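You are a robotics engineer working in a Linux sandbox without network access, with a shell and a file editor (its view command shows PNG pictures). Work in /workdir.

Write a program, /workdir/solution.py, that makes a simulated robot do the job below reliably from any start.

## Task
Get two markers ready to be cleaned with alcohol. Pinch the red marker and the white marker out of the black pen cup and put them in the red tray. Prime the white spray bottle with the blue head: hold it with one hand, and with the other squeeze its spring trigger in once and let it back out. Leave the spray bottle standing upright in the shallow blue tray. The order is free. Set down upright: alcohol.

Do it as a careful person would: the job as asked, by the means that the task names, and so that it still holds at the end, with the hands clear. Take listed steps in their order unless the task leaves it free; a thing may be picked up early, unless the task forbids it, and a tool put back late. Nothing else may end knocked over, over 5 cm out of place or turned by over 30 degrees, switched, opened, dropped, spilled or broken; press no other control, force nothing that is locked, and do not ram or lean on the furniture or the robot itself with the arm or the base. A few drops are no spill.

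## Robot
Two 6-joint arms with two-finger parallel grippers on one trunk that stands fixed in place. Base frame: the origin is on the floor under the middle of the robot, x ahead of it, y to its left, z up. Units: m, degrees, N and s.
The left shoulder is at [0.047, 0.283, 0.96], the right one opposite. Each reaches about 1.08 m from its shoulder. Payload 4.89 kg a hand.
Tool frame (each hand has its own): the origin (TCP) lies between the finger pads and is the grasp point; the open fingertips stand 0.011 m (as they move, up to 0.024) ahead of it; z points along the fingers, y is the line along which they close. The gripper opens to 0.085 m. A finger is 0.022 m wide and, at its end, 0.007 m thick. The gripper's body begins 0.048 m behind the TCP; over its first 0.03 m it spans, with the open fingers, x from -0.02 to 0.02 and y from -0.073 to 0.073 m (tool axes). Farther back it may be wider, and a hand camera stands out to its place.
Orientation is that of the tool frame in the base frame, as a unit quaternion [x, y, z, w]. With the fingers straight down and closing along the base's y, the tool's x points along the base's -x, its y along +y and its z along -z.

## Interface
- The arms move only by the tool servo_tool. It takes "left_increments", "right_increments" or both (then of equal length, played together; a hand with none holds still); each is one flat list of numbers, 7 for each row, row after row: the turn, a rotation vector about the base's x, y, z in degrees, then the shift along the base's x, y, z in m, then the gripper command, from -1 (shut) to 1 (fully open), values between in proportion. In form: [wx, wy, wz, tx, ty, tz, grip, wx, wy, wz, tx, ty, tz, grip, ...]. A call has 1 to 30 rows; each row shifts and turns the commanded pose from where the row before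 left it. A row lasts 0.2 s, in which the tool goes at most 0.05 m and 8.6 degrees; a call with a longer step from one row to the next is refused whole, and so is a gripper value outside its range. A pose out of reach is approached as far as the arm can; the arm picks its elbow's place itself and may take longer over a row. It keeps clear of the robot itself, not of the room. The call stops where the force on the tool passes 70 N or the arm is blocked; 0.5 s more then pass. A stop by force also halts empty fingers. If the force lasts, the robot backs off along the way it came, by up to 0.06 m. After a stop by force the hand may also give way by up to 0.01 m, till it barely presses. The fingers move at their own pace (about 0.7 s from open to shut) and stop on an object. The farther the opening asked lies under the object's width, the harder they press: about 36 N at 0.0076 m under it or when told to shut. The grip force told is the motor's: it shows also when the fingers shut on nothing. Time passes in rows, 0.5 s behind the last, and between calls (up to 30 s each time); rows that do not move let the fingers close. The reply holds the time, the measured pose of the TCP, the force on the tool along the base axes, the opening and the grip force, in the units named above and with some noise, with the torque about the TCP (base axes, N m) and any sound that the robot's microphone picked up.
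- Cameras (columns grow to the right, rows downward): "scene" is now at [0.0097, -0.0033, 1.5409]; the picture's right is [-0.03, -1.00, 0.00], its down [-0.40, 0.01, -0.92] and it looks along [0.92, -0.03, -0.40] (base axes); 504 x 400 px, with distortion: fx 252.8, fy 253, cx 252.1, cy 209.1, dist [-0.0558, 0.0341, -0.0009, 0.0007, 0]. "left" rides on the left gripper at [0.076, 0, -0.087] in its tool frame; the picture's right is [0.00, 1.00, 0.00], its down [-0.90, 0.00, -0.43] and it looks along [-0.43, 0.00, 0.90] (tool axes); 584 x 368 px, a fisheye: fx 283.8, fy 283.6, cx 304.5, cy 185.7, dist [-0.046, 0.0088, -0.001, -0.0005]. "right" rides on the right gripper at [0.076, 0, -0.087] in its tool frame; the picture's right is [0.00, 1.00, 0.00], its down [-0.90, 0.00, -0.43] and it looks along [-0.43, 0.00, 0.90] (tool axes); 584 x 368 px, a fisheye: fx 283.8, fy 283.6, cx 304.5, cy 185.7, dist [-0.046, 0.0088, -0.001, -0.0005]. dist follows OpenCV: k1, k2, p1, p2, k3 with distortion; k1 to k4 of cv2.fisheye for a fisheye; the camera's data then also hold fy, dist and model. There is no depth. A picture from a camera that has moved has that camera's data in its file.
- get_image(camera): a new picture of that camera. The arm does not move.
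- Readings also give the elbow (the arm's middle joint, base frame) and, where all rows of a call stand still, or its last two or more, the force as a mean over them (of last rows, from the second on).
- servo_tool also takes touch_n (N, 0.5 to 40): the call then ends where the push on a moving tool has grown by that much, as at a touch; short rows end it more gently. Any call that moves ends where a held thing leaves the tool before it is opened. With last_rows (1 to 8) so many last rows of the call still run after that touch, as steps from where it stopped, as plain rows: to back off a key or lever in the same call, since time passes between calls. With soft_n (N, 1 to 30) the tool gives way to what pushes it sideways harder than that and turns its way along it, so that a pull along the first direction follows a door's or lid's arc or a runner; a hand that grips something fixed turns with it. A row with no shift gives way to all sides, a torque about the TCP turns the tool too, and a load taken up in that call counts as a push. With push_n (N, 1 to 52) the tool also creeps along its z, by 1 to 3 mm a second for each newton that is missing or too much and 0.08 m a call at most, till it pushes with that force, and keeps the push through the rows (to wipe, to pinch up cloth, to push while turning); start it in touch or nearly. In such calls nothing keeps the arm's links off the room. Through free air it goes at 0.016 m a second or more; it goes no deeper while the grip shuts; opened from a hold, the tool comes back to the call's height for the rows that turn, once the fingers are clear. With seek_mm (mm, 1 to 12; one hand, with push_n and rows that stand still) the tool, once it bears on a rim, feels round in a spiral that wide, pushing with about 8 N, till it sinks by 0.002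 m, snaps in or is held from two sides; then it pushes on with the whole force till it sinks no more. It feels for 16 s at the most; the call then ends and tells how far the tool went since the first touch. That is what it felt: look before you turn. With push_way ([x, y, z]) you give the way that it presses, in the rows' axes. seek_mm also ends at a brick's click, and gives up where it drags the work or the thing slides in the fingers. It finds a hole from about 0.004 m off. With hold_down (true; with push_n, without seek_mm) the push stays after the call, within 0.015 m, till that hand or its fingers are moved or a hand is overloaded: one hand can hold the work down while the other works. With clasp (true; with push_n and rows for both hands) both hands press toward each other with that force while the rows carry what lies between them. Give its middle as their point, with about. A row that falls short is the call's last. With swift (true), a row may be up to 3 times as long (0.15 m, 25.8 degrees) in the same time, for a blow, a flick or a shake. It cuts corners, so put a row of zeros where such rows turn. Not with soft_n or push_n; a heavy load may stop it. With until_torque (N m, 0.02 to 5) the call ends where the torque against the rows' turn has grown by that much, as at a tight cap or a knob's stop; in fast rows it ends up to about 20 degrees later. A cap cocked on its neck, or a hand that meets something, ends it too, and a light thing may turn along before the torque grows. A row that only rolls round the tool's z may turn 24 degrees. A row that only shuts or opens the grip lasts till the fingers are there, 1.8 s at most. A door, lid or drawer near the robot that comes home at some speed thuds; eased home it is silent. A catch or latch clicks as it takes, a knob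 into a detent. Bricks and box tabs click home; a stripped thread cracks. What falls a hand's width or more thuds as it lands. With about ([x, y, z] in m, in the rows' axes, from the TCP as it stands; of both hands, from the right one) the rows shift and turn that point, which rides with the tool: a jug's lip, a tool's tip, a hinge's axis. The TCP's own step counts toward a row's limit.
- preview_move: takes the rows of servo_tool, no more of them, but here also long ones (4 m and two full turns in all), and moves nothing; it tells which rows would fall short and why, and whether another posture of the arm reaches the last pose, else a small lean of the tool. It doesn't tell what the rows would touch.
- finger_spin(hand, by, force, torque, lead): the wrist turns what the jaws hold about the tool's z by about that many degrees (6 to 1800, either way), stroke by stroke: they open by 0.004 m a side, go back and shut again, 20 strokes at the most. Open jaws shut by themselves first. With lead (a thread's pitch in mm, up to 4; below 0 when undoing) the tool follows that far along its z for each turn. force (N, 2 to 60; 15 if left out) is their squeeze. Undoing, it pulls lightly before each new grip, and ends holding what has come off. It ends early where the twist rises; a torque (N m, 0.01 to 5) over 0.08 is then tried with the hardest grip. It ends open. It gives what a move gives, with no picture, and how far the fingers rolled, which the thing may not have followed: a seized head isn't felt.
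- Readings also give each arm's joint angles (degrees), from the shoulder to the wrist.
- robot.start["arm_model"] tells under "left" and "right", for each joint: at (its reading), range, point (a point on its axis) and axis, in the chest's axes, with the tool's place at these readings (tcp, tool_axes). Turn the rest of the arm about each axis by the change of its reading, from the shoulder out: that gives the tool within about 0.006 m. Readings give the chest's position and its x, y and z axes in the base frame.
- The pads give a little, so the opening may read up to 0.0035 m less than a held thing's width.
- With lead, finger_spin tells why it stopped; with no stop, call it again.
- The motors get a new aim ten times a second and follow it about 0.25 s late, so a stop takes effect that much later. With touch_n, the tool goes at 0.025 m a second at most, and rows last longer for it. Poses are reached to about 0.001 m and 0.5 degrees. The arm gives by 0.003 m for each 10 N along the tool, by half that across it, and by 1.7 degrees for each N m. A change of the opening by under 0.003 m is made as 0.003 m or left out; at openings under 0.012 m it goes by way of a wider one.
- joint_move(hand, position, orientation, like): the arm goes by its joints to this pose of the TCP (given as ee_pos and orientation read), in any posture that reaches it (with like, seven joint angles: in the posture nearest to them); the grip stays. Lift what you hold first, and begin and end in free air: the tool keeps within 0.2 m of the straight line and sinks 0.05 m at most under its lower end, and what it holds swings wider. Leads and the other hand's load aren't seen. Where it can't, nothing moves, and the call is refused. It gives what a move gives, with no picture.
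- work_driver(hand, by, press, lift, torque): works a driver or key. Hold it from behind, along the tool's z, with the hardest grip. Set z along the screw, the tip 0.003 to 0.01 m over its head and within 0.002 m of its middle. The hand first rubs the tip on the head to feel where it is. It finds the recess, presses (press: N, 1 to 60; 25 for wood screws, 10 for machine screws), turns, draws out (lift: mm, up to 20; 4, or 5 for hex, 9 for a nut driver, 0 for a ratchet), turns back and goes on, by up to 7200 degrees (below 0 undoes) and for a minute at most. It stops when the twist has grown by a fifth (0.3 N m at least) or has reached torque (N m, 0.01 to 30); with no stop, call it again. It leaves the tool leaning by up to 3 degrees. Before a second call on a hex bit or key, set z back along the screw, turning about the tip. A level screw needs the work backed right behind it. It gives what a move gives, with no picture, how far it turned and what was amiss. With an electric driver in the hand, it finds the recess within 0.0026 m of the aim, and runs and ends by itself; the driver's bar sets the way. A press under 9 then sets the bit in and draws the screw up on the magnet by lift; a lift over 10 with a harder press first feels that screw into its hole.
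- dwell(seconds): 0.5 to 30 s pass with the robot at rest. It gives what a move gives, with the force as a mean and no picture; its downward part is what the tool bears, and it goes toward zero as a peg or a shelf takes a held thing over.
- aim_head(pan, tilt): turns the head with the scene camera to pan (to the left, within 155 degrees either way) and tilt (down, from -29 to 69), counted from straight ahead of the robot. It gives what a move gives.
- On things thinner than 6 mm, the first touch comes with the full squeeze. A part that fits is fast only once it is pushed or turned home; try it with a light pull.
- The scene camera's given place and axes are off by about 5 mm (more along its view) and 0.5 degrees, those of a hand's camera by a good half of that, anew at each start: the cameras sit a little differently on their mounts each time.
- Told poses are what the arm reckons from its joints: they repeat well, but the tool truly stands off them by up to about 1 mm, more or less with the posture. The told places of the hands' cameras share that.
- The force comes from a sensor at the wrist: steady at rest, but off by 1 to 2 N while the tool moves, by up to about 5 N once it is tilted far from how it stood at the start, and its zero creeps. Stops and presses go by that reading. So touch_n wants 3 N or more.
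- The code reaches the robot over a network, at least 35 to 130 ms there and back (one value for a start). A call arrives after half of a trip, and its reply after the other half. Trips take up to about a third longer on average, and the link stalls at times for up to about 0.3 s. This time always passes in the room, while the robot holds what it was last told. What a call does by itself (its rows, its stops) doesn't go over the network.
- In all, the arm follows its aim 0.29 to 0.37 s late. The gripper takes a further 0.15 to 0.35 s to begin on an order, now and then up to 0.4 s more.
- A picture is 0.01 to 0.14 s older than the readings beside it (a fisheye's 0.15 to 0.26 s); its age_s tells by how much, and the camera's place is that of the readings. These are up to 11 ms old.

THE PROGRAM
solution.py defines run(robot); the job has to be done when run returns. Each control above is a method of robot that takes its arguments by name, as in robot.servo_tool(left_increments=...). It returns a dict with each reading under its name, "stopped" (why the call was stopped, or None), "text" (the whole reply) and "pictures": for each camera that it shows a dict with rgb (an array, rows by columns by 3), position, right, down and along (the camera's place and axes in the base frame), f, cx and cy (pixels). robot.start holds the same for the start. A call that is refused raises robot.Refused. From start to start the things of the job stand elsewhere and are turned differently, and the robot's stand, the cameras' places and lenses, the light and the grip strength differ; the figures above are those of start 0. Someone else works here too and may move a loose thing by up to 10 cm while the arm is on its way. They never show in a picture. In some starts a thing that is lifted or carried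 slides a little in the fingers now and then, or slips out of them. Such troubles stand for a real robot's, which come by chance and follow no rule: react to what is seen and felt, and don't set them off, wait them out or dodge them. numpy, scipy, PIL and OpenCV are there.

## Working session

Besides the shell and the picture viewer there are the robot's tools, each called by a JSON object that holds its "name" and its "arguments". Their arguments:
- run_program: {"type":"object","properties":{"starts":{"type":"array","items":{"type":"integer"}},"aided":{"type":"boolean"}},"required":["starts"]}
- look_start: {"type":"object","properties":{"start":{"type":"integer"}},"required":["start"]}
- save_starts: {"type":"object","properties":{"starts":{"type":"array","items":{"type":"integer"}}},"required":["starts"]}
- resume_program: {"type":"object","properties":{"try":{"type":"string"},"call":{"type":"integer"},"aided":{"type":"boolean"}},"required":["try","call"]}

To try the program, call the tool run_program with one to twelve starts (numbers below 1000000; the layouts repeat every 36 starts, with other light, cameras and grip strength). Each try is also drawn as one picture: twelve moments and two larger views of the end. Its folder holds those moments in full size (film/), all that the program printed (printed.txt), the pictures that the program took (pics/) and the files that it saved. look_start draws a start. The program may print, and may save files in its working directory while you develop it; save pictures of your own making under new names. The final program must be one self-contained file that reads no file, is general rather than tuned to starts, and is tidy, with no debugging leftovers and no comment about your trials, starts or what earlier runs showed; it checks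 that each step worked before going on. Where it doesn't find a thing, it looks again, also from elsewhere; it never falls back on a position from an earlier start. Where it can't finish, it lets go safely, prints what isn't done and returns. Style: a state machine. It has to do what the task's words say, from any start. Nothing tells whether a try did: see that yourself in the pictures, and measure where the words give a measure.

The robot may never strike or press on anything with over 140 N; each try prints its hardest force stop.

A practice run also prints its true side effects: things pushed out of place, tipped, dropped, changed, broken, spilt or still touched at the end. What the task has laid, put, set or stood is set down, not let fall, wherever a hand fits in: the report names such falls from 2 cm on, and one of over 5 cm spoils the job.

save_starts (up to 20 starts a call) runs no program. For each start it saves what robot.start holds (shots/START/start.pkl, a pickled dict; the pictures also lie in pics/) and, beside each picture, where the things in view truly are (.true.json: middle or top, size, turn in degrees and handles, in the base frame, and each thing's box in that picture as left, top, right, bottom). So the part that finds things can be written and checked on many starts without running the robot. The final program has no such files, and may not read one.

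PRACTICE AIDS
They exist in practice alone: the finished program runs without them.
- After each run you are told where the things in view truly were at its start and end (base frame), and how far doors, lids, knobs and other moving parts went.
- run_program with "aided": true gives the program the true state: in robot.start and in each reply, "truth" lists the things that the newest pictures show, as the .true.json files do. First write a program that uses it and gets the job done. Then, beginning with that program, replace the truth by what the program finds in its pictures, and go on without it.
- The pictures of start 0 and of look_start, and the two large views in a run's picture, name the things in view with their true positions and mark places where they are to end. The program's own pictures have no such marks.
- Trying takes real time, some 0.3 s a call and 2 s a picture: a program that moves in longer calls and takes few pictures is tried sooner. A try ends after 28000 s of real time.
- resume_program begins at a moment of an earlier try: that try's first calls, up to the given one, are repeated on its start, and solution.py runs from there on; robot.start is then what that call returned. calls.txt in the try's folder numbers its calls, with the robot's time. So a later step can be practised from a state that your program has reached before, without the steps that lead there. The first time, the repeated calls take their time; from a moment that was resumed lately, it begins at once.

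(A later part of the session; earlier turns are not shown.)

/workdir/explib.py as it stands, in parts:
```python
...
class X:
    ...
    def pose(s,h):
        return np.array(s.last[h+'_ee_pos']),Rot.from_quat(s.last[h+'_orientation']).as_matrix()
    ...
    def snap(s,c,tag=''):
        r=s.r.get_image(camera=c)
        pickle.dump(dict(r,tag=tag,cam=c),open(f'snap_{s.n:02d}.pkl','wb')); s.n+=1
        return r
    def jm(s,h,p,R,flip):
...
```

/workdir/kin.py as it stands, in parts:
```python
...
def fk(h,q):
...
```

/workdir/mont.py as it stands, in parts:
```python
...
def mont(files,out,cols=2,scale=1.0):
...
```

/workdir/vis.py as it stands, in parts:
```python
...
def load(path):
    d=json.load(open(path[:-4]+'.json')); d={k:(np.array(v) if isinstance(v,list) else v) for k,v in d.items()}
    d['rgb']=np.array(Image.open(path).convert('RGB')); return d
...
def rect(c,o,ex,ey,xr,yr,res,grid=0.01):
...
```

View /workdir/v/a.png

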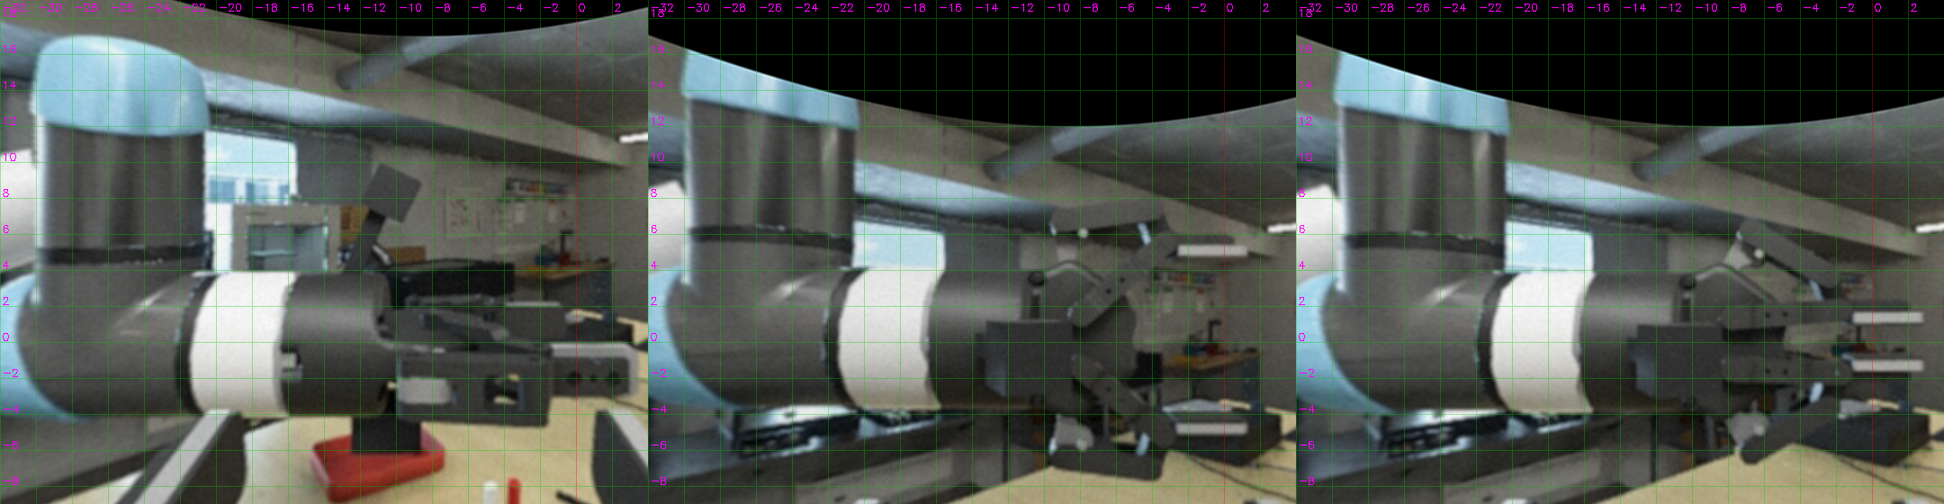

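```bash
cd /workdir; cat >> explib.py <<'E'
    def jline(s,goals):
        paths={}
        for h,q in goals.items():
            q0=np.delete(s.last[h+'_joint angles'],2); paths[h]=(q0,np.array(q,float))
        n=int(max(np.abs(b-a).max() for a,b in paths.values())/4.5)+1
        rows={}
        for h,(a,b) in paths.items():
            p0,R0=s.pose(h); rows[h]=[]
            for t in np.linspace(0,1,n+1)[1:]:
                p,R=fk(h,a+t*(b-a)); rows[h].append([*Rot.from_matrix(R@R0.T).as_rotvec(degrees=True),*(p-p0),s.g[h]]); p0,R0=p,R
        for i in range(0,n,30):
            s.last=s.r.servo_tool(**{h+'_increments':[float(v) for r in rows[h][i:i+30] for v in r] for h in rows})
        print('jline',s.last['t'],s.last['stopped'],{h:(np.delete(s.last[h+'_joint angles'],2)-goals[h]).round(1).tolist() for h in goals})
E
cat kin.py explib.py > solution.py; cat >> solution.py <<'E'
def run(robot):
    x=X(robot)
    pan=robot.start['head pan, tilt'][0]
    x.jline({'left':[-50,-20,70,50,90,0],'right':[-50+min(pan,0)*0.7,-20,70,50,90,0]})
    for dp in (0,-40):
        robot.aim_head(pan=pan+dp,tilt=35); x.snap('scene')
    x.snap('left')
    x.jline({'left':[-50,-20,80,20,25,0]})
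    x.jm('left',*fk('left',[-50,-20,80,20,-25,0]),1)
    x.jline({'left':[-50,-20,80,-20,-90,0]})
    robot.aim_head(pan=pan,tilt=35); x.snap('scene')
E
```

```text
(no output)
```

{"name": "run_program", "arguments": {"starts": [12,35,4], "aided": true}}

```text
start 12: the program ran to its end; ended at 19 s after 11 calls; force stops 0; side effects: none; picture: runs/006_start12/film.png
truly, at the start (base frame, m): alcohol sprayer middle [0.42, -0.461, 1.156], turned -88.0 degrees; alcohol sprayer trigger middle [0.419, -0.431, 1.217], turned to -0.0 degrees (shut 0.0, open 20.0); drip tray top [0.55, -0.824, 1.054], turned -92.0 degrees; marker pen middle [0.675, -0.42, 1.129], turned -45.0 degrees; red tray middle [0.95, -0.233, 1.067], turned -13.0 degrees; marker pen middle [0.668, -0.397, 1.129], turned -45.0 degrees; pen cup middle [0.665, -0.41, 1.097], turned -45.0 degrees
truly, at the end (base frame, m): alcohol sprayer middle [0.42, -0.461, 1.156], turned -88.0 degrees; alcohol sprayer trigger middle [0.419, -0.431, 1.217], turned to -0.0 degrees (shut 0.0, open 20.0); marker pen middle [0.675, -0.42, 1.129], turned -45.0 degrees; red tray middle [0.95, -0.233, 1.067], turned -13.0 degrees; marker pen middle [0.668, -0.397, 1.129], turned -45.0 degrees; wet resin figure middle [0.552, -0.765, 1.08], turned 88.0 degrees
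truly, parts that move: alcohol sprayer trigger turns from 0 (shut) to 20 (open) degrees: -0 at the start, -0 to -0 on the way, -0 at the end
jline 4.9 None {'left': [0.1, -0.1, 0.0, 0.1, 0.1, 0.1], 'right': [-0.3, -0.2, 0.2, 0.0, -0.3, -0.2]}
jline 11.8 None {'left': [-0.3, -0.1, 0.2, -0.4, -0.1, -0.7]}
want [-5.00000000e+01 -2.00000000e+01  8.00000000e+01  2.00000000e+01
 -2.50000000e+01 -1.40343092e-14]
jm left 13.8 None [-50.0, -19.9, 0.0, 79.9, 20.1, -25.0, 0.0] [0.5471, 0.4507, 1.5699]
jline 17.5 None {'left': [-0.5, -0.2, 0.2, 0.0, 0.8, 0.1]}

start 35: the program ran to its end; ended at 19 s after 11 calls; force stops 0; side effects: none; picture: runs/006_start35/film.png
truly, at the start (base frame, m): alcohol sprayer middle [0.991, -0.094, 1.156], turned -64.0 degrees; alcohol sprayer trigger middle [0.978, -0.067, 1.217], turned to -0.0 degrees (shut 0.0, open 20.0); drip tray top [0.597, -0.298, 1.054], turned -153.0 degrees; marker pen middle [0.774, 0.18, 1.129], turned 0.0 degrees; red tray middle [0.809, 0.522, 1.067], turned -98.0 degrees; marker pen middle [0.753, 0.192, 1.129], turned 0.0 degrees; wet resin figure middle [0.561, -0.316, 1.08], turned 27.0 degrees; drip tray middle [0.597, -0.298, 1.062], turned -153.0 degrees; wet resin figure middle [0.651, -0.271, 1.08], turned 27.0 degrees
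truly, at the end (base frame, m): alcohol sprayer middle [0.991, -0.094, 1.156], turned -64.0 degrees; alcohol sprayer trigger middle [0.978, -0.067, 1.217], turned to -0.0 degrees (shut 0.0, open 20.0); drip tray top [0.597, -0.298, 1.054], turned -153.0 degrees; marker pen middle [0.774, 0.18, 1.129], turned 0.0 degrees; red tray middle [0.809, 0.522, 1.067], turned -98.0 degrees; marker pen middle [0.753, 0.192, 1.129], turned 0.0 degrees; wet resin figure middle [0.561, -0.316, 1.08], turned 27.0 degrees
truly, parts that move: alcohol sprayer trigger turns from 0 (shut) to 20 (open) degrees: -0 at the start, -0 to -0 on the way, -0 at the end
jline 4.1 None {'left': [0.0, -0.1, 0.1, 0.0, -0.1, 0.0], 'right': [-0.4, -0.2, 0.1, 0.0, -0.2, -0.2]}
jline 11.1 None {'left': [-0.1, 0.2, -0.2, 0.0, 0.1, -0.1]}
want [-5.00000000e+01 -2.00000000e+01  8.00000000e+01  2.00000000e+01
 -2.50000000e+01 -1.40343092e-14]
jm left 12.9 None [-50.2, -19.9, 0.0, 79.7, 19.9, -24.5, 0.2] [0.5467, 0.4504, 1.5699]
jline 16.9 None {'left': [0.4, 0.0, 0.1, 0.3, -0.8, -0.2]}

start 4: the program ran to its end; ended at 18 s after 11 calls; force stops 0; side effects: none; picture: runs/006_start4/film.png
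truly, at the start (base frame, m): alcohol sprayer middle [0.97, 0.206, 1.156], turned -82.0 degrees; alcohol sprayer trigger middle [0.966, 0.236, 1.217], turned to -0.0 degrees (shut 0.0, open 20.0); drip tray top [0.995, -0.253, 1.054], turned 67.0 degrees; marker pen middle [0.874, 0.18, 1.129], turned 0.0 degrees; red tray middle [0.796, 0.39, 1.067], turned -170.0 degrees; marker pen middle [0.853, 0.192, 1.129], turned 0.0 degrees
truly, at the end (base frame, m): alcohol sprayer middle [0.97, 0.206, 1.156], turned -82.0 degrees; alcohol sprayer trigger middle [0.966, 0.236, 1.217], turned to -0.0 degrees (shut 0.0, open 20.0); drip tray top [0.995, -0.253, 1.054], turned 67.0 degrees; marker pen middle [0.874, 0.18, 1.129], turned 0.0 degrees; red tray middle [0.796, 0.39, 1.067], turned -170.0 degrees; marker pen middle [0.853, 0.192, 1.129], turned 0.0 degrees
truly, parts that move: alcohol sprayer trigger turns from 0 (shut) to 20 (open) degrees: -0 at the start, -0 to -0 on the way, -0 at the end
jline 4.3 None {'left': [0.1, 0.0, 0.1, 0.0, 0.0, 0.2], 'right': [-0.1, 0.0, 0.0, -0.1, -0.1, -0.2]}
jline 10.8 None {'left': [0.2, 0.3, -0.4, 0.0, 0.2, 0.2]}
want [-5.00000000e+01 -2.00000000e+01  8.00000000e+01  2.00000000e+01
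 -2.50000000e+01 -1.40343092e-14]
jm left 12.6 None [-50.0, -20.0, 0.0, 80.0, 20.1, -25.0, 0.2] [0.5471, 0.4505, 1.5696]
jline 16.3 None {'left': [-0.2, -0.2, 0.3, 0.2, 0.3, 0.0]}
```

```bash
cd /workdir; python3 - <<'E'
from vis import *; from mont import mont; import glob
fs=[]
for s in (12,35,4):
    f=sorted(glob.glob(f'runs/006_start{s}/pics/*scene.png'))[1:]
    fs+=f[:3]+[cv2.resize(rect(load(f[0]),[0,0,1.05],np.array([0,-1.,0]),np.array([1.,0,0]),(-1,1.2),(-0.2,1.55),0.004,0.1),(504,400))]
mont(fs,'v/a.png',4,0.9)
E
```

```text
(no output)
```

View /workdir/v/a.png

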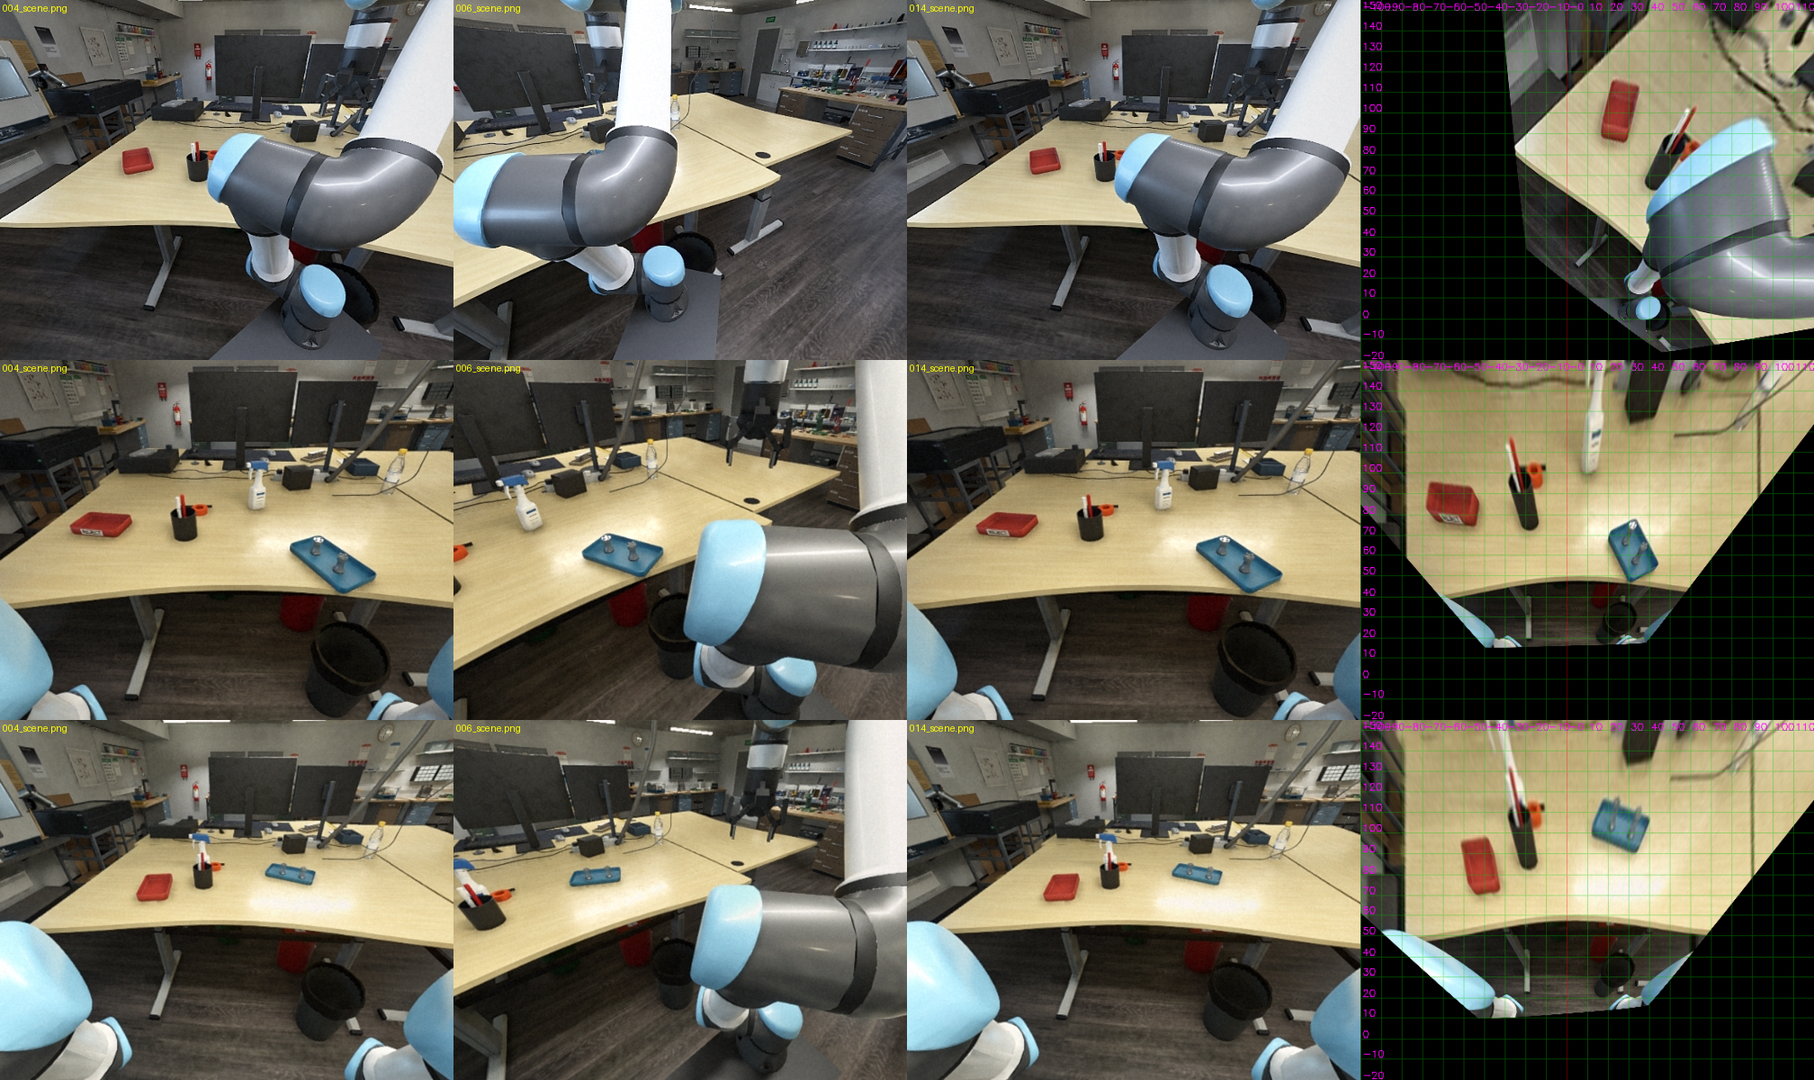

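```bash
mkdir -p /workdir/src; cd /workdir/src; cat > a_head.py <<'E'
"""Lays the red and the white marker in the red tray, primes the spray bottle and stands it in the blue tray.

The head camera finds the things roughly; the hand cameras measure them by fitting their outlines. Every move is
planned on a model of the arms and of what stands on the desk. The job itself is the state machine in Job.
Units are m, degrees and N; a pose is a 4 x 4 matrix in the base frame.
"""
import itertools
from collections import Counter, namedtuple
from functools import cached_property

import cv2
import numpy as np
from scipy import ndimage, optimize
from scipy.spatial.distance import cdist
from scipy.spatial.transform import Rotation

DESK = 1.05
UP = np.array([0.0, 0.0, 1.0])


class Setback(Exception):
    """A step did not work out; the job takes stock and goes on."""


# ---------------------------------------------------------------- geometry

def unit(vector):
    return vector / np.maximum(np.linalg.norm(vector, axis=-1, keepdims=True), 1e-12)


def dot(a, b):
    return np.sum(a * b, axis=-1)


def triple(x, y, z):
    return np.stack(np.broadcast_arrays(x, y, z), axis=-1).astype(float)


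def way(heading, pitch=0.0):
    """The direction with this heading that points down by pitch."""
    heading, pitch = np.radians(heading), np.radians(pitch)
    return triple(np.cos(heading) * np.cos(pitch), np.sin(heading) * np.cos(pitch), -np.sin(pitch))


def heading_of(vector):
    return np.degrees(np.arctan2(vector[..., 1], vector[..., 0]))


def frame(origin, x, z):
    origin, x, z = np.broadcast_arrays(origin, x, z)
    pose = np.zeros(origin.shape[:-1] + (4, 4))
    pose[..., :3, :] = np.stack([x, np.cross(z, x), z, origin], axis=-1)
    pose[..., 3, 3] = 1.0
    return pose


def standing(origin, yaw=0.0):
    return frame(origin, way(yaw), UP)


def aimed(origin, heading, pitch, camera_up):
    """A tool pose whose fingers close along a level line."""
    return frame(origin, way(heading, pitch - 90.0) * (1 if camera_up else -1), way(heading, pitch))


def twist(shift=(0, 0, 0), turn=(0, 0, 0)):
    pose = np.eye(4)
    pose[:3, :3] = Rotation.from_rotvec(turn, degrees=True).as_matrix()
    pose[:3, 3] = shift
    return pose


def shifted(pose, shift):
    return frame(pose[..., :3, 3] + shift, pose[..., :3, 0], pose[..., :3, 2])


def backed(pose, distance):
    return shifted(pose, -distance * pose[..., :3, 2])


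def placed(pose, points):
    return points @ np.swapaxes(pose[..., :3, :3], -1, -2) + pose[..., None, :3, 3]


def turn_between(a, b):
    return Rotation.from_matrix(b[..., :3, :3] @ np.swapaxes(a[..., :3, :3], -1, -2)).as_rotvec(degrees=True)


def apart(a, b):
    """The distance and the angle between two poses."""
    return np.linalg.norm(b[..., :3, 3] - a[..., :3, 3], axis=-1), np.linalg.norm(turn_between(a, b), axis=-1)


def line(a, b, spacing=0.012):
    """Poses on the straight way from a to b."""
    distance, angle = apart(a, b)
    share = np.linspace(0, 1, int(max(distance / spacing, angle / 4)) + 2)[:, None]
    axes = Rotation.from_rotvec(share * turn_between(a, b), degrees=True).as_matrix() @ a[:3, :3]
    return frame(a[:3, 3] + share * (b[:3, 3] - a[:3, 3]), axes[:, :, 0], axes[:, :, 2])


def combinations(*values):
    return [grid.ravel() for grid in np.meshgrid(*values, indexing="ij")]


def balls(xs, ys, zs, radius):
    return np.column_stack(combinations(xs, ys, zs, [radius]))


def rim_distance(points, half, corner):
    """Signed distance, seen from above, from a rounded rectangle about the origin."""
    over = np.abs(points[..., :2]) - np.asarray(half) + corner
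    return np.linalg.norm(np.maximum(over, 0), axis=-1) + np.minimum(over.max(axis=-1), 0) - corner


def ring(half, corner, z, x=0.0):
    """Points round a level rounded rectangle."""
    out = way(np.arange(9, 360, 18.0))
    return corner * out + np.sign(out) * [half[0] - corner, half[1] - corner, 0] + [x, 0, z]


# ---------------------------------------------------------------- the things

Prism = namedtuple("Prism", "half corner low high x wall", defaults=(0.0, None))


class Shape:
    """Prisms to keep clear of, convex parts that show in one colour, and balls that stand for it in the hand."""

    def __init__(self, prisms, parts=(), load=None):
        self.prisms, self.parts, self.load = prisms, parts, load
        self.corners = np.vstack([ring(p.half, 0.0, z, p.x) for p in prisms for z in (p.low, p.high)])


def tube(half, corner, low, high, taper=0.0):
    return np.vstack([ring(np.subtract(half, taper), corner - taper, low), ring(half, corner, high)])


def slab(outline, half_width):
    return np.array([(x, y, z) for x, z in outline for y in (-half_width, half_width)])


MARKER_RADIUS, MARKER_HALF = 0.007, 0.075
CUP_RADIUS, CUP_HEIGHT = 0.045, 0.095
BODY_HALF, BODY_CORNER = (0.033, 0.025), 0.007
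FIGURE_RADIUS = 0.017
RED_HALF, RED_FLOOR = (0.100, 0.065), 0.004
BLUE_HALF, BLUE_FLOOR = (0.120, 0.070), 0.004
TRAY_CORNER, TRAY_WALL = 0.018, 0.004

# A marker's origin is its middle and its z runs along it. The other things have theirs in the middle of the foot.
MARKER = Shape([Prism((MARKER_RADIUS,) * 2, MARKER_RADIUS, -MARKER_HALF, MARKER_HALF)],
               [tube((MARKER_RADIUS,) * 2, MARKER_RADIUS, -MARKER_HALF, MARKER_HALF)],
               balls([0], [0], np.linspace(-0.069, 0.069, 14), MARKER_RADIUS))
CUP = Shape([Prism((CUP_RADIUS,) * 2, CUP_RADIUS, 0, CUP_HEIGHT, wall=0.004)],
            [tube((CUP_RADIUS,) * 2, CUP_RADIUS, 0, CUP_HEIGHT)])
RED_TRAY = Shape([Prism(RED_HALF, TRAY_CORNER, 0, 0.035, wall=TRAY_WALL)], [tube(RED_HALF, TRAY_CORNER, 0, 0.035)])
BLUE_TRAY = Shape([Prism(BLUE_HALF, TRAY_CORNER, 0, 0.025, wall=TRAY_WALL)], [tube(BLUE_HALF, TRAY_CORNER, 0, 0.025)])
FIGURE = Shape([Prism((FIGURE_RADIUS,) * 2, FIGURE_RADIUS, 0, 0.052)],
               [tube((0.017,) * 2, 0.017, 0, 0.005), tube((0.0135,) * 2, 0.0135, 0.035, 0.048)])
TRUNK = Shape([Prism((0.14, 0.14), 0.08, 0, 1.65)])
# The bottle's x runs toward the nozzle. Of its parts, the blue head is what the cameras go by.
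BOTTLE = Shape([Prism(BODY_HALF, BODY_CORNER, 0, 0.103), Prism((0.017,) * 2, 0.017, 0.1, 0.18),
                Prism((0.050, 0.012), 0.002, 0.179, 0.212, 0.009), Prism((0.011, 0.012), 0.002, 0.168, 0.18, -0.029),
                Prism((0.006, 0.007), 0.002, 0.142, 0.186, 0.041)],
               [slab([(-0.033, 0.200), (-0.024, 0.209), (0.042, 0.212), (0.045, 0.209), (0.045, 0.190),
                      (0.012, 0.181), (-0.017, 0.179), (-0.038, 0.179)], 0.012),
                slab([(-0.040, 0.170), (-0.037, 0.168), (-0.017, 0.179), (-0.033, 0.200)], 0.012)],
               np.vstack([balls([-0.022, 0, 0.022], [-0.014, 0.014], [0.012, 0.04, 0.065, 0.09], 0.013),
                          balls([0], [0], [0.125, 0.155], 0.018), balls([0.041], [0], [0.15, 0.17], 0.008),
                          balls([-0.025, 0, 0.025, 0.045], [0], [0.195], 0.019)]))


class Thing:
    def __init__(self, name, shape, colour, pose=None):
        self.name, self.shape, self.colour, self.pose = name, shape, colour, pose

    @property
    def place(self):
        return self.pose[:3, 3]

    def local(self, points):
        return (points - self.place) @ self.pose[:3, :3]

    def bounds(self):
        corners = placed(self.pose, self.shape.corners)
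        return corners.min(axis=0), corners.max(axis=0)

    def distance(self, points):
        points = self.local(points)
        nearest = np.inf
        for prism in self.shape.prisms:
            side = rim_distance(points - [prism.x, 0, 0], prism.half, prism.corner)
            if prism.wall:
                side = np.abs(side + prism.wall / 2) - prism.wall / 2
            end = np.maximum(prism.low - points[..., 2], points[..., 2] - prism.high)
            outside = np.hypot(np.maximum(side, 0), np.maximum(end, 0))
            nearest = np.minimum(nearest, outside + np.minimum(np.maximum(side, end), 0))
        return nearest


class Desk:
    """A map of the desk top: how far a place lies beyond its edge, and how much bare wood lies round a place."""
    CELL = 0.01
    CORNER = np.array([-0.5, -1.6])
    POINTS = triple(*np.meshgrid(CORNER[0] + CELL * np.arange(210), CORNER[1] + CELL * np.arange(320),
                                 indexing="ij"), DESK)

    def __init__(self, top, bare):
        self.beyond = self.CELL * (ndimage.distance_transform_edt(~top) - ndimage.distance_transform_edt(top))
        self.room = self.CELL * ndimage.distance_transform_edt(bare)

    def read(self, layer, points):
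        cell = np.rint((points[..., :2] - self.CORNER) / self.CELL).astype(int)
        return layer[np.clip(cell[..., 0], 0, layer.shape[0] - 1), np.clip(cell[..., 1], 0, layer.shape[1] - 1)]

    def distance(self, points):
        beyond, above = self.read(self.beyond, points), points[..., 2] - DESK
        return np.where(beyond > 0, np.hypot(beyond, np.maximum(above, 0)), above)


E
cat > b_arm.py <<'E'
# ---------------------------------------------------------------- the arms

OPEN = 0.085
MOUNT = np.array([0.06, 0.42, 0.96])
UPPER_ARM, FOREARM, SIDE_STEP, WRIST, HAND = 0.425, 0.392, 0.134, 0.100, 0.242
JOINT_RANGE = np.array([[-120, 120], [-60, 100], [10, 155], [-62, 268], [-155, 155], [-171, 171]], float)
WRIST_LOCK = 12.0
CAMERA_AT = np.array([0.076, 0.0, -0.087])

# An arm has two postures. With the wrist flipped, the hand lies level close over the desk, its camera on top.
REST = {False: np.array([-15.0, -10, 45, 35, 90, 0]), True: np.array([-15.0, -10, 60, -40, -90, 0])}
GATE = {False: np.array([-35.0, -10, 60, 0, 25, 0]), True: np.array([-35.0, -10, 60, 0, -25, 0])}


def fingertip(width):
    """How far the fingertips stand ahead of the TCP at this opening."""
    return np.sqrt(0.0571 ** 2 - (width / 2 - 0.005) ** 2) - 0.032


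def hand_balls(width):
    """Balls that fill the hand, in the tool frame: fingers, palm, camera and barrel."""
    tip, sides = fingertip(width), np.array([-1, 1])
    knuckle = np.array([0.050 + 0.13 * width, -0.068 - 0.2 * width])
    links = np.linspace([width / 2 + 0.013, tip - 0.045], knuckle, 4)
    return np.vstack([balls([-0.007, 0, 0.007], sides * (width / 2 + 0.004), tip - np.linspace(0.004, 0.034, 5), 0.004),
                      *[balls([-0.009, 0.009], sides * y, [z], 0.011) for y, z in links],
                      balls([0], [-0.03, 0, 0.03], [-0.068, -0.092], 0.020),
                      [[0.082, 0, -0.102, 0.023], [0.052, 0, -0.117, 0.014]],
                      balls([0], [0], np.linspace(-0.262, -0.128, 6), 0.044)])


def strain(joints):
    """A cost that grows toward a stretched elbow, a locked wrist and the ends of the joints' ranges."""
    room = np.minimum(joints - JOINT_RANGE[:, 0], JOINT_RANGE[:, 1] - joints)
    room = np.concatenate([room, np.abs(joints[..., 4:5]) - WRIST_LOCK], axis=-1)
    return np.nan_to_num(np.sum(np.maximum(1 - room / 20, 0) ** 2, axis=-1), nan=np.inf)


class Cloud:
    """An obstacle made of balls."""

    def __init__(self, centres, radii):
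        self.centres, self.radii = centres, radii

    def bounds(self):
        return (self.centres - self.radii[:, None]).min(axis=0), (self.centres + self.radii[:, None]).max(axis=0)

    def distance(self, points):
        return (cdist(points, self.centres) - self.radii).min(axis=1)


class Arm:
    """The model and the last readings of one arm. The right arm is the mirror image of the left."""

    def __init__(self, name):
        self.name = name
        self.mirror = np.array([1.0, 1.0 if name == "left" else -1.0, 1.0])
        self.mount = MOUNT * self.mirror
        self.joints = self.pose = self.width = self.squeeze = self.force = None
        self.asked_width = OPEN
        self.held = self.hold = self.held_width = None
        self.camera_offset = None

    def update(self, reply):
        reading = {key[len(self.name) + 1:]: value for key, value in reply.items() if key.startswith(self.name)}
        axes = Rotation.from_quat(reading["orientation"]).as_matrix()
        self.pose = frame(np.array(reading["ee_pos"]), axes[:, 0], axes[:, 2])
        self.joints = np.delete(reading["joint angles"], 2)
        self.width, self.squeeze = reading["grip_width"], reading["grip_force"]
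        self.force = np.array(reading.get("mean force", reading["wrist_force"]))
        if self.held:
            self.held.pose = self.pose @ self.hold

    @property
    def flipped(self):
        return bool(self.joints[4] < 0)

    @property
    def load(self):
        return load_balls(self.held.shape, self.hold) if self.held else None

    def chain(self, joints):
        """The tool pose, and the links as (from, to, radius, number of balls), for rows of joint angles."""
        swing, lean, bend, tip, side, roll = np.moveaxis(np.asarray(joints, float), -1, 0)
        across = way(90 - swing)
        upper, fore, link, down = (way(-swing, angle) for angle in
                                   (lean - 90, lean + bend - 90, lean + bend - tip, lean + bend - tip + 90))
        side, roll = np.radians(side)[..., None], np.radians(roll)[..., None]
        z = np.sin(side) * down - np.cos(side) * across
        x = np.sin(roll) * np.cross(z, link) - np.cos(roll) * link
        elbow = MOUNT + UPPER_ARM * upper
        end = elbow + FOREARM * fore
        wrist = end - SIDE_STEP * across
        links = [(MOUNT + 0.12 * upper - 0.138 * across, elbow - 0.138 * across, 0.056, 7),
                 (elbow - 0.155 * across, elbow - 0.01 * across, 0.062, 4),
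                 (elbow - 0.007 * across, end - 0.007 * across, 0.046, 10),
                 (end + 0.012 * across, wrist, 0.047, 5),
                 (wrist - 0.02 * link, wrist + WRIST * link, 0.047, 4)]
        tool = frame((wrist + WRIST * link + HAND * z) * self.mirror, x * self.mirror, z * self.mirror)
        return tool, [(a * self.mirror, b * self.mirror, radius, count) for a, b, radius, count in links]

    def forward(self, joints):
        return self.chain(joints)[0]

    def inverse(self, pose, flipped):
        """The joint angles for tool poses in this posture; NaN where there are none."""
        x, z, origin = (pose[..., :3, column] * self.mirror for column in (0, 2, 3))
        centre = origin - HAND * z - MOUNT
        sign = -1 if flipped else 1
        with np.errstate(invalid="ignore"):
            heading = heading_of(centre) + np.degrees(np.arcsin(SIDE_STEP / np.hypot(centre[..., 0], centre[..., 1])))
            ahead, across = way(heading), way(heading + 90)
            side = sign * np.arccos(np.clip(-dot(z, across), -1, 1))
            slope = np.degrees(np.arctan2(sign * dot(z, ahead), sign * z[..., 2])) - 180
            link = way(heading, slope)
            wrist = centre - WRIST * link
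            out, up = dot(wrist, ahead), wrist[..., 2]
            bend = np.arccos((out ** 2 + up ** 2 - UPPER_ARM ** 2 - FOREARM ** 2) / (2 * UPPER_ARM * FOREARM))
            lean = np.arctan2(out, up) - np.arctan2(FOREARM * np.sin(bend), UPPER_ARM + FOREARM * np.cos(bend))
            tip = (np.degrees(lean + bend) - slope + 77) % 360 - 77
            roll = np.arctan2(dot(x, np.cross(z, link)), -dot(x, link))
            joints = np.stack([-heading, np.degrees(lean), np.degrees(bend), tip, np.degrees(side), np.degrees(roll)], -1)
            good = np.all((joints > JOINT_RANGE[:, 0]) & (joints < JOINT_RANGE[:, 1]), axis=-1)
            good &= np.abs(joints[..., 4]) > WRIST_LOCK
        return np.where(good[..., None], joints, np.nan)

    def body(self, joints, width, load=None):
        """Centres and radii of the balls that fill the links, the hand and its load, and how many are the links'."""
        tool, links = self.chain(joints)
        hand = hand_balls(width) if load is None else np.vstack([hand_balls(width), load])
        centres = [np.linspace(a, b, count, axis=-2) for a, b, _, count in links]
        radii = np.concatenate([np.full(count, radius) for _, _, radius, count in links])
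        return np.concatenate(centres + [placed(tool, hand[:, :3])], axis=-2), np.append(radii, hand[:, 3]), len(radii)

    def cloud(self, joints=None, width=None):
        return Cloud(*self.body(self.joints if joints is None else joints, self.width if width is None else width)[:2])


def load_balls(shape, hold):
    return np.column_stack([placed(hold, shape.load[:, :3]), shape.load[:, 3]])


E
cat > c_world.py <<'E'
# ---------------------------------------------------------------- clearance and routes

FAR = 0.06
CLUTTER = 0.02
SWERVES = [(up, back, side) for up in (0, 0.03, 0.07, 0.12, 0.19) for back in (0, 0.08, 0.18) for side in (0, -0.12, 0.12)]


class World:
    """What is known of the arms, the desk and the things on it."""

    def __init__(self):
        self.arms = [Arm("left"), Arm("right")]
        self.desk = Desk(Desk.POINTS[..., 0] > 0.45, np.zeros(Desk.POINTS.shape[:2], bool))
        self.trunk = Thing("trunk", TRUNK, None, standing(np.array([-0.03, 0, 0])))
        self.bottle = Thing("spray bottle", BOTTLE, "blue")
        self.cup = Thing("pen cup", CUP, "black")
        self.red_tray = Thing("red tray", RED_TRAY, "red")
        self.blue_tray = Thing("blue tray", BLUE_TRAY, "teal")
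        self.markers = [Thing("white marker", MARKER, "white"), Thing("red marker", MARKER, "red")]
        self.figures = None

    def other(self, arm):
        return self.arms[arm is self.arms[0]]

    def things(self, without=()):
        """The things whose places are known. What has not been measured yet counts as a block where it may be."""
        things = [self.bottle, self.cup, self.red_tray, self.blue_tray, *self.markers, *(self.figures or [])]
        if self.figures is None and self.blue_tray not in without:
            things.append(Thing("figures", Shape([Prism(BLUE_HALF, TRAY_CORNER, 0, 0.06)]), None, self.blue_tray.pose))
        if any(marker.pose is None for marker in self.markers) and self.cup not in without:
            things.append(Thing("markers", Shape([Prism((0.07, 0.07), 0.07, 0.09, 0.16)]), None, self.cup.pose))
        return [thing for thing in things if thing.pose is not None and thing not in without]

    def clearance(self, arm, joints, width=None, load=None, without=(), partner=None, obstacles=None):
        """The least gap, up to FAR, round the arm for each row of joint angles; -inf for a row out of reach."""
        joints = np.atleast_2d(joints)
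        gaps = np.full(len(joints), -np.inf)
        valid = ~np.isnan(joints[:, 0])
        if not valid.any():
            return gaps
        centres, radii, links = arm.body(joints[valid], arm.width if width is None else width, load)
        gap = np.full(centres.shape[:2], FAR)
        if obstacles is None:
            obstacles = self.things([*without, arm.held]) + [self.trunk, partner or self.other(arm).cloud()]
            gap = np.minimum(gap, self.desk.distance(centres) - radii - CLUTTER * (radii > 0.03))
            outer = centres[:, links::3, None] - centres[:, None, :links - 4]
            own = np.linalg.norm(outer, axis=-1) - radii[links::3, None] - radii[:links - 4]
            gap[:, 0] = np.minimum(gap[:, 0], own.min(axis=(1, 2)) + 0.01)
        for obstacle in obstacles:
            low, high = obstacle.bounds()
            reach = (radii + FAR)[:, None]
            near = np.all((centres > low - reach) & (centres < high + reach), axis=-1)
            if near.any():
                gap[near] = np.minimum(gap[near], obstacle.distance(centres[near]) - radii[near.nonzero()[1]])
        gaps[valid] = gap.min(axis=1)
        return gaps

    def sweep(self, arm, flipped, poses, **how):
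        """The least gap on straight moves through these tool poses; -inf if the arm cannot follow them."""
        joints = arm.inverse(np.concatenate([line(a, b) for a, b in zip(poses, poses[1:])]), flipped)
        if not np.all(np.abs(np.diff(joints, axis=0)) < 25):
            return -np.inf
        return self.clearance(arm, joints, **how).min()

    def route(self, arm, start, goal, level=False, margin=0.03, **how):
        """Legs (rows of joint angles) that lead from start to goal in one posture, or None.

        The legs run straight in the joints; level legs run straight in the room, so that a load stays upright.
        """
        flipped = bool(start[4] < 0)
        ends = [arm.forward(start), arm.forward(goal)]
        end_gaps = self.clearance(arm, [start, goal], **how)
        stops = [[start], [goal]]
        for pose, found in zip(ends, stops):
            out = unit((pose[:3, 3] - arm.mount) * [1, 1, 0])
            shifts = np.array([up * UP - back * out + side * np.cross(UP, out) for up, back, side in SWERVES[1:]])
            joints = arm.inverse(shifted(pose, shifts), flipped)
            found.extend(joints[self.clearance(arm, joints, **how) > margin])
        chains = [[start, a, b, goal] for a, b in itertools.product(*stops)]
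        if not level:
            chains += [[start, a, REST[flipped], b, goal] for a, b in itertools.product(stops[0][:12], stops[1][:12])]
        legs = {}

        def leg(a, b):
            key = (a.tobytes(), b.tobytes())
            if key not in legs:
                if level:
                    joints = np.vstack([a, arm.inverse(line(arm.forward(a), arm.forward(b), 0.02), flipped)[1:]])
                else:
                    joints = np.linspace(a, b, int(np.abs((b - a) * [2, 2, 2, 1, 1, 0.5]).max() / 3) + 2)
                legs[key] = None
                if np.all(np.abs(np.diff(joints, axis=0)) < 25):
                    poses = arm.forward(joints)
                    needed = margin
                    for pose, gap in zip(ends, end_gaps):
                        distance, angle = apart(pose[None], poses)
                        needed = np.minimum(needed, gap - 0.003 + 0.05 * np.maximum(distance + angle / 500 - 0.03, 0))
                    if all(np.all(self.clearance(arm, joints[part], **how) >= needed[part])
                           for part in (slice(2, None, 5), slice(None))):
                        legs[key] = joints
            return legs[key]

        def length(chain):
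            return sum(np.linalg.norm((b - a) * [2, 2, 2, 1, 1, 0.5]) + 5 for a, b in zip(chain, chain[1:]) if a is not b)

        for chain in sorted(chains, key=length):
            pairs = [(a, b) for a, b in zip(chain, chain[1:]) if a is not b]
            if len(legs) > 500:
                break
            if all(leg(a, b) is not None for a, b in pairs[:1] + pairs[:0:-1]):
                return [leg(a, b) for a, b in pairs]
        return None


E
cat > d_plan.py <<'E'
# ---------------------------------------------------------------- plans for the markers

PINCH_OPEN, PINCH_RELEASE, PINCH_RUN = 0.040, 0.030, 0.07
LAY_HOVER = 0.055

Pinch = namedtuple("Pinch", "cost arm flipped pose lift")
Lay = namedtuple("Lay", "cost pose")


def shortfall(gap, wanted):
    """0 for a gap as wide as wanted, 1 for none."""
    return np.clip(1 - gap / wanted, 0, None)


def plan_lay(world, arm, flipped, marker, hold):
    """The best tool pose in which the marker, held like this, lies flat on the floor of the red tray."""
    tray = world.red_tray
    end, skew, across, bank = combinations([0, 180], [0, -12, 12, -24, 24, -36, 36], [0, -0.028, -0.016, 0.016, 0.028],
                                           [0, -15, 15, -30, 30])
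    axis = way(end + skew)
    middle = triple(0, across, 0)
    inside = -np.maximum(*(rim_distance(middle + sign * MARKER_HALF * axis, RED_HALF, TRAY_CORNER) for sign in (-1, 1)))
    inside -= TRAY_WALL + MARKER_RADIUS
    facing = hold[:3, :3].T @ [0, 0, -1.0]
    upward = np.cos(np.radians(bank))[:, None] * UP + np.sin(np.radians(bank))[:, None] * np.cross(axis, UP)
    poses = tray.pose @ frame(middle, upward, axis) @ standing(np.zeros(3), -heading_of(facing)) @ np.linalg.inv(hold)
    load, pads = load_balls(MARKER, hold), hand_balls(2 * MARKER_RADIUS)[:30]
    marker_low = placed(poses, load[:, :3])[..., 2].min(axis=1) - MARKER_RADIUS
    drop = marker_low - np.minimum(marker_low, placed(poses, pads[:, :3])[..., 2].min(axis=1) - 0.005)
    poses = shifted(poses, (DESK + RED_FLOOR + drop - marker_low)[:, None] * UP)
    joints = arm.inverse(poses, flipped)
    cost = strain(joints) + strain(arm.inverse(shifted(poses, LAY_HOVER * UP), flipped))
    cost += 2 * shortfall(inside, 0.012) + 40 * drop + np.abs(bank) / 40 + np.abs(skew) / 100 + 0.5 * (across == 0)
    keep = np.isfinite(cost) & (inside > 0.002) & (drop < 0.017)
    raised = arm.inverse(shifted(poses[keep], 0.006 * UP), flipped)
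    gap = world.clearance(arm, raised, PINCH_RELEASE, load, without=[marker])
    cost = np.where(gap > 0.002, cost[keep] + 3 * shortfall(gap, 0.008), np.inf)
    if not np.isfinite(cost).any():
        return None
    return Lay(cost.min(), poses[keep][cost.argmin()])


def plan_pinch(world, marker):
    """The best way to pinch a marker where it stands or lies so that the same hand can lay it in the red tray."""
    heading, pitch, along, depth, side = combinations(np.arange(0, 360, 7.5), [30, 45, 60, 75, 89],
                                                      [0.040, 0.054, 0, -0.040], [0.010, 0.004, -0.002], [1, -1])
    z, axis = way(heading, pitch), marker.pose[:3, 2]
    y = np.cross(z, axis)
    origin = marker.place + along[:, None] * axis - (fingertip(2 * MARKER_RADIUS) - depth)[:, None] * z
    poses = frame(origin, np.cross(unit(y) * side[:, None], z), z)
    cost = (0.010 - depth) * 150 + np.abs(along) * 10 + np.abs(unit(y)[:, 2])
    keep = (np.linalg.norm(y, axis=1) > 0.6) & (world.cup.distance(origin + 0.015 * z) > 0.008)
    in_cup = np.linalg.norm(world.cup.local(marker.place)[:2]) < CUP_RADIUS
    if in_cup:
        keep &= origin[:, 2] > DESK + CUP_HEIGHT + 0.02
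    foot = marker.place[2] - MARKER_HALF * abs(axis[2])
    lift = (DESK + CUP_HEIGHT + 0.02 - foot if in_cup else 0.05) * UP
    poses, cost, options = poses[keep], cost[keep], []
    for arm, flipped in itertools.product(world.arms, (False, True)):
        joints = arm.inverse(poses, flipped)
        total = cost + strain(joints) + strain(arm.inverse(shifted(poses, lift), flipped)) + 0.3 * flipped
        total += np.linalg.norm(world.red_tray.place - arm.mount)
        joints[~np.isfinite(total)] = np.nan
        gap = world.clearance(arm, joints, 2 * MARKER_RADIUS, without=[marker])
        joints[gap < 0.001] = np.nan
        gap = np.minimum(gap, world.clearance(arm, joints, PINCH_OPEN, without=[marker]))
        total += 3 * shortfall(gap, 0.007)
        options += [Pinch(total[i], arm, flipped, poses[i], lift) for i in np.flatnonzero(gap > 0.001)]
    best, lays = None, {}
    for option in sorted(options, key=lambda option: option.cost):
        if best and option.cost > best.cost - 0.3 or len(lays) > 120:
            break
        _, arm, flipped, pose, _ = option
        hold = np.linalg.inv(pose) @ marker.pose
        key = (arm.name, flipped, *np.rint(hold[:3, 2] * 12), *np.rint(hold[:3, 3] * 200))
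        if key not in lays:
            lays[key] = plan_lay(world, arm, flipped, marker, hold)
        if not lays[key] or best and option.cost + lays[key].cost > best.cost:
            continue
        if (world.sweep(arm, flipped, [backed(pose, PINCH_RUN), pose], width=PINCH_OPEN, without=[marker]) > 0.001
                and world.sweep(arm, flipped, [pose, shifted(pose, lift)], width=0.014, without=[marker]) > 0.001):
            best = option._replace(cost=option.cost + lays[key].cost)
    return best


# ---------------------------------------------------------------- plans for the bottle

GRIP_HEIGHT, GRIP_RUN, GRIP_LIFT = 0.077, 0.09, 0.02
TRAY_HOVER = 0.075
TRIGGER_HEIGHT, TRIGGER_RUN = 0.147, 0.10
TRIGGER_MIDDLE = 0.0100
REGRIP_COST = 3.0


class Grip:
    """A way to hold the bottle by its body. Face 0 is from behind, 180 from the nozzle's side."""

    def __init__(self, arm, face, flipped, pitch, short, skew=0):
        self.arm, self.face, self.flipped, self.skew = arm, face, flipped, skew
        origin = GRIP_HEIGHT * UP - short * way(face + skew)
        self.pose = aimed(origin, face + skew, pitch, camera_up=flipped)
        self.hold = np.linalg.inv(aimed(GRIP_HEIGHT * UP - short * way(face), face, pitch, camera_up=flipped))
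        self.width = 2 * BODY_HALF[face % 180 == 0]
        self.cost = 0.3 * (face % 180 != 0) + 0.1 * (face == 180) + 0.6 * (not flipped) + 50 * (short - 0.008)
        self.cost += abs(skew) / 8 + pitch / 100
        self.frees_trigger = flipped and face % 180 == 0 and pitch <= 10 and not skew

    def run_up(self, pose, upright=True):
        """The tool pose from which the open hand slides onto the bottle, given the one in which it grips."""
        return shifted(pose, -GRIP_RUN * unit(pose[..., :3, 2] * [1, 1, 0.4 if upright else 1]))


def all_grips(world):
    styles = [(True, 0), (True, 10), (True, 18), (False, 28), (False, 38)]
    grips = [Grip(arm, face, flipped, pitch, short, skew)
             for arm in world.arms for face in (0, 180, 90, -90) for flipped, pitch in styles
             for short, skew in [(0.008, 0), (0.018, 0), (0.014, -14), (0.014, 14)]]
    body = Thing("", BOTTLE, None, np.eye(4))

    def fits(grip):
        hand = hand_balls(OPEN)[30:]
        return np.min(body.distance(placed(grip.pose, hand[:, :3])) - hand[:, 3]) > 0.006

    return [grip for grip in grips if fits(grip)]


def grip_cost(world, grip, feet, lift=GRIP_LIFT, margin=0.004, rough=False):
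    """What it costs to take or leave the bottle with this grip at each of these poses; inf where it cannot be done."""
    arm, poses = grip.arm, feet @ grip.pose
    stages = [poses, grip.run_up(poses), shifted(poses, lift * UP)]
    joints = [arm.inverse(stage, grip.flipped) for stage in stages]
    cost = sum(strain(rows) for rows in joints) / 2
    if rough:
        return cost
    joints.append(arm.inverse(shifted(poses, (stages[1] - poses)[..., :3, 3] / 2), grip.flipped))
    gap = np.full(len(poses), FAR)
    for rows in joints:
        rows[~np.isfinite(cost) | (gap < margin)] = np.nan
        gap = np.minimum(gap, world.clearance(arm, rows, OPEN, without=[world.bottle]))
    return np.where(gap > margin, cost + 2 * shortfall(gap, 0.015), np.inf)


def tray_spots(world):
    """For each yaw, the pose in the blue tray that leaves the bottle the widest gap to figures and walls."""
    tray = world.blue_tray
    xs, ys = combinations(np.arange(-0.09, 0.091, 0.001), np.arange(-0.044, 0.045, 0.002))
    middles, poses, gaps = triple(xs, ys, BLUE_FLOOR), [], []
    figures = [tray.local(figure.place) for figure in world.figures]
    for yaw in np.arange(0, 180, 7.5):
        turn = standing(np.zeros(3), yaw)
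        outline = placed(turn, ring(BODY_HALF, BODY_CORNER, 0))[::2]
        gap = -rim_distance(middles[:, None] + outline, BLUE_HALF, TRAY_CORNER).max(axis=1) - TRAY_WALL - 0.001
        walls = gap
        for figure in figures:
            gap = np.minimum(gap, rim_distance((figure - middles) @ turn[:3, :3], BODY_HALF, BODY_CORNER) - FIGURE_RADIUS)
        best = np.argmax(gap + 0.02 * walls)
        poses += [tray.pose @ standing(middles[best], yaw + half) for half in (0, 180)]
        gaps += [gap[best]] * 2
    return np.array(poses), np.array(gaps)


def plan_stand(world, grip, spots):
    """The cost and the bottle's pose for the best place in the blue tray that this grip reaches."""
    poses, gaps = spots
    usable = gaps > 0.002
    if grip.skew or not usable.any():
        return np.inf, None
    cost = grip_cost(world, grip, poses[usable], TRAY_HOVER, 0.002) + 14 * shortfall(gaps[usable], 0.008)
    return cost.min(), poses[usable][cost.argmin()]


def free_feet(world, step):
    """Poses for the bottle on bare desk, well away from its edge and from other things."""
    points = Desk.POINTS[::step, ::step].reshape(-1, 3)
    room = np.minimum(world.desk.read(world.desk.room, points), -world.desk.read(world.desk.beyond, points) - 0.02)
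    for thing in world.things([world.bottle]):
        middle = placed(thing.pose, thing.shape.corners).mean(axis=0)
        gap = thing.distance(points + (middle[2] - DESK) * UP)
        if thing.shape.prisms[0].wall:
            gap = rim_distance(thing.local(points), *thing.shape.prisms[0][:2])
        room = np.minimum(room, gap)
    keep = (room > 0.055) & (np.linalg.norm(points[:, :2], axis=1) < 1.1)
    index, yaw = combinations(np.flatnonzero(keep), np.arange(0, 360, 15.0))
    return standing(points[index], yaw), shortfall(room[index], 0.12)


def trigger_pose(side, pitch):
    """Where, in the bottle's frame, the fingers span the trigger and the back of the collar."""
    return aimed(triple(TRIGGER_MIDDLE, 0, TRIGGER_HEIGHT) - 0.004 * way(side, pitch), side, pitch, camera_up=True)


def carry_route(world, grip, start, foot):
    """A level route on which the grip brings the bottle from the joint angles start to the pose foot."""
    goal = grip.arm.inverse(foot @ np.linalg.inv(grip.hold), grip.flipped)
    if np.isnan(goal[0]):
        return None
    return world.route(grip.arm, start, goal, level=True, margin=0.02, width=grip.width,
                       load=load_balls(BOTTLE, grip.hold), without=[world.bottle])


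def plan_priming(world, grip):
    """Yields, best first, a pose for the bottle low over the desk, and the other hand's pose in the bottle's frame."""
    holder, presser = grip.arm, world.other(grip.arm)
    feet, crowding = free_feet(world, 3)
    options = []
    for lift, side, pitch in itertools.product((0.025, 0.06, 0.11), (90, -90), (0, 10)):
        raised, reach = shifted(feet, lift * UP), trigger_pose(side, pitch)
        joints = [holder.inverse(raised @ grip.pose, True), presser.inverse(raised @ reach, True),
                  presser.inverse(raised @ backed(reach, TRIGGER_RUN), True)]
        cost = sum(strain(rows) for rows in joints) + crowding + 20 * lift + pitch / 30
        cost += 2 * apart(world.bottle.pose[None], feet)[0]
        options += [(cost[i], raised[i], reach, [rows[i] for rows in joints]) for i in np.flatnonzero(np.isfinite(cost))]
    options.sort(key=lambda option: option[0])
    load = load_balls(BOTTLE, grip.hold)
    for _, foot, reach, (held, pressing, waiting) in options[:2500]:
        partner = holder.cloud(held, grip.width)
        if (world.clearance(holder, held, grip.width, load, [world.bottle])[0] > 0.018
                and world.clearance(presser, [pressing, waiting], OPEN, None, [world.bottle], partner).min() > 0.015):
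            yield foot, reach


def plan_regrip(world, grip, next_costs):
    """Yields, best first, poses on the desk where the bottle can be left with this grip and taken with a better one."""
    feet, crowding = free_feet(world, 4)
    distance, angle = apart(world.bottle.pose[None], feet)
    cost = 2 * crowding + 2 * distance + angle / 200 + grip_cost(world, grip, feet, rough=True)
    feet, cost = feet[np.isfinite(cost)], cost[np.isfinite(cost)]
    takers = sorted((taker for taker in next_costs if np.isfinite(next_costs[taker])), key=next_costs.get)[:16]
    if not takers or not len(feet):
        return
    totals = np.array([cost + next_costs[taker] + 2 * grip_cost(world, taker, feet, 0.05, rough=True) for taker in takers])
    leaving = {}
    for flat in np.argsort(totals, axis=None)[:2000]:
        taker, spot = np.unravel_index(flat, totals.shape)
        if not np.isfinite(totals[taker, spot]):
            return
        foot = feet[spot:spot + 1]
        if spot not in leaving:
            leaving[spot] = np.isfinite(grip_cost(world, grip, foot, margin=0.012)[0])
        if leaving[spot] and np.isfinite(grip_cost(world, takers[taker], foot, 0.05, margin=0.018)[0]):
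            leaving[spot] = False
            yield foot[0]


E
```

```text
(no output)
```

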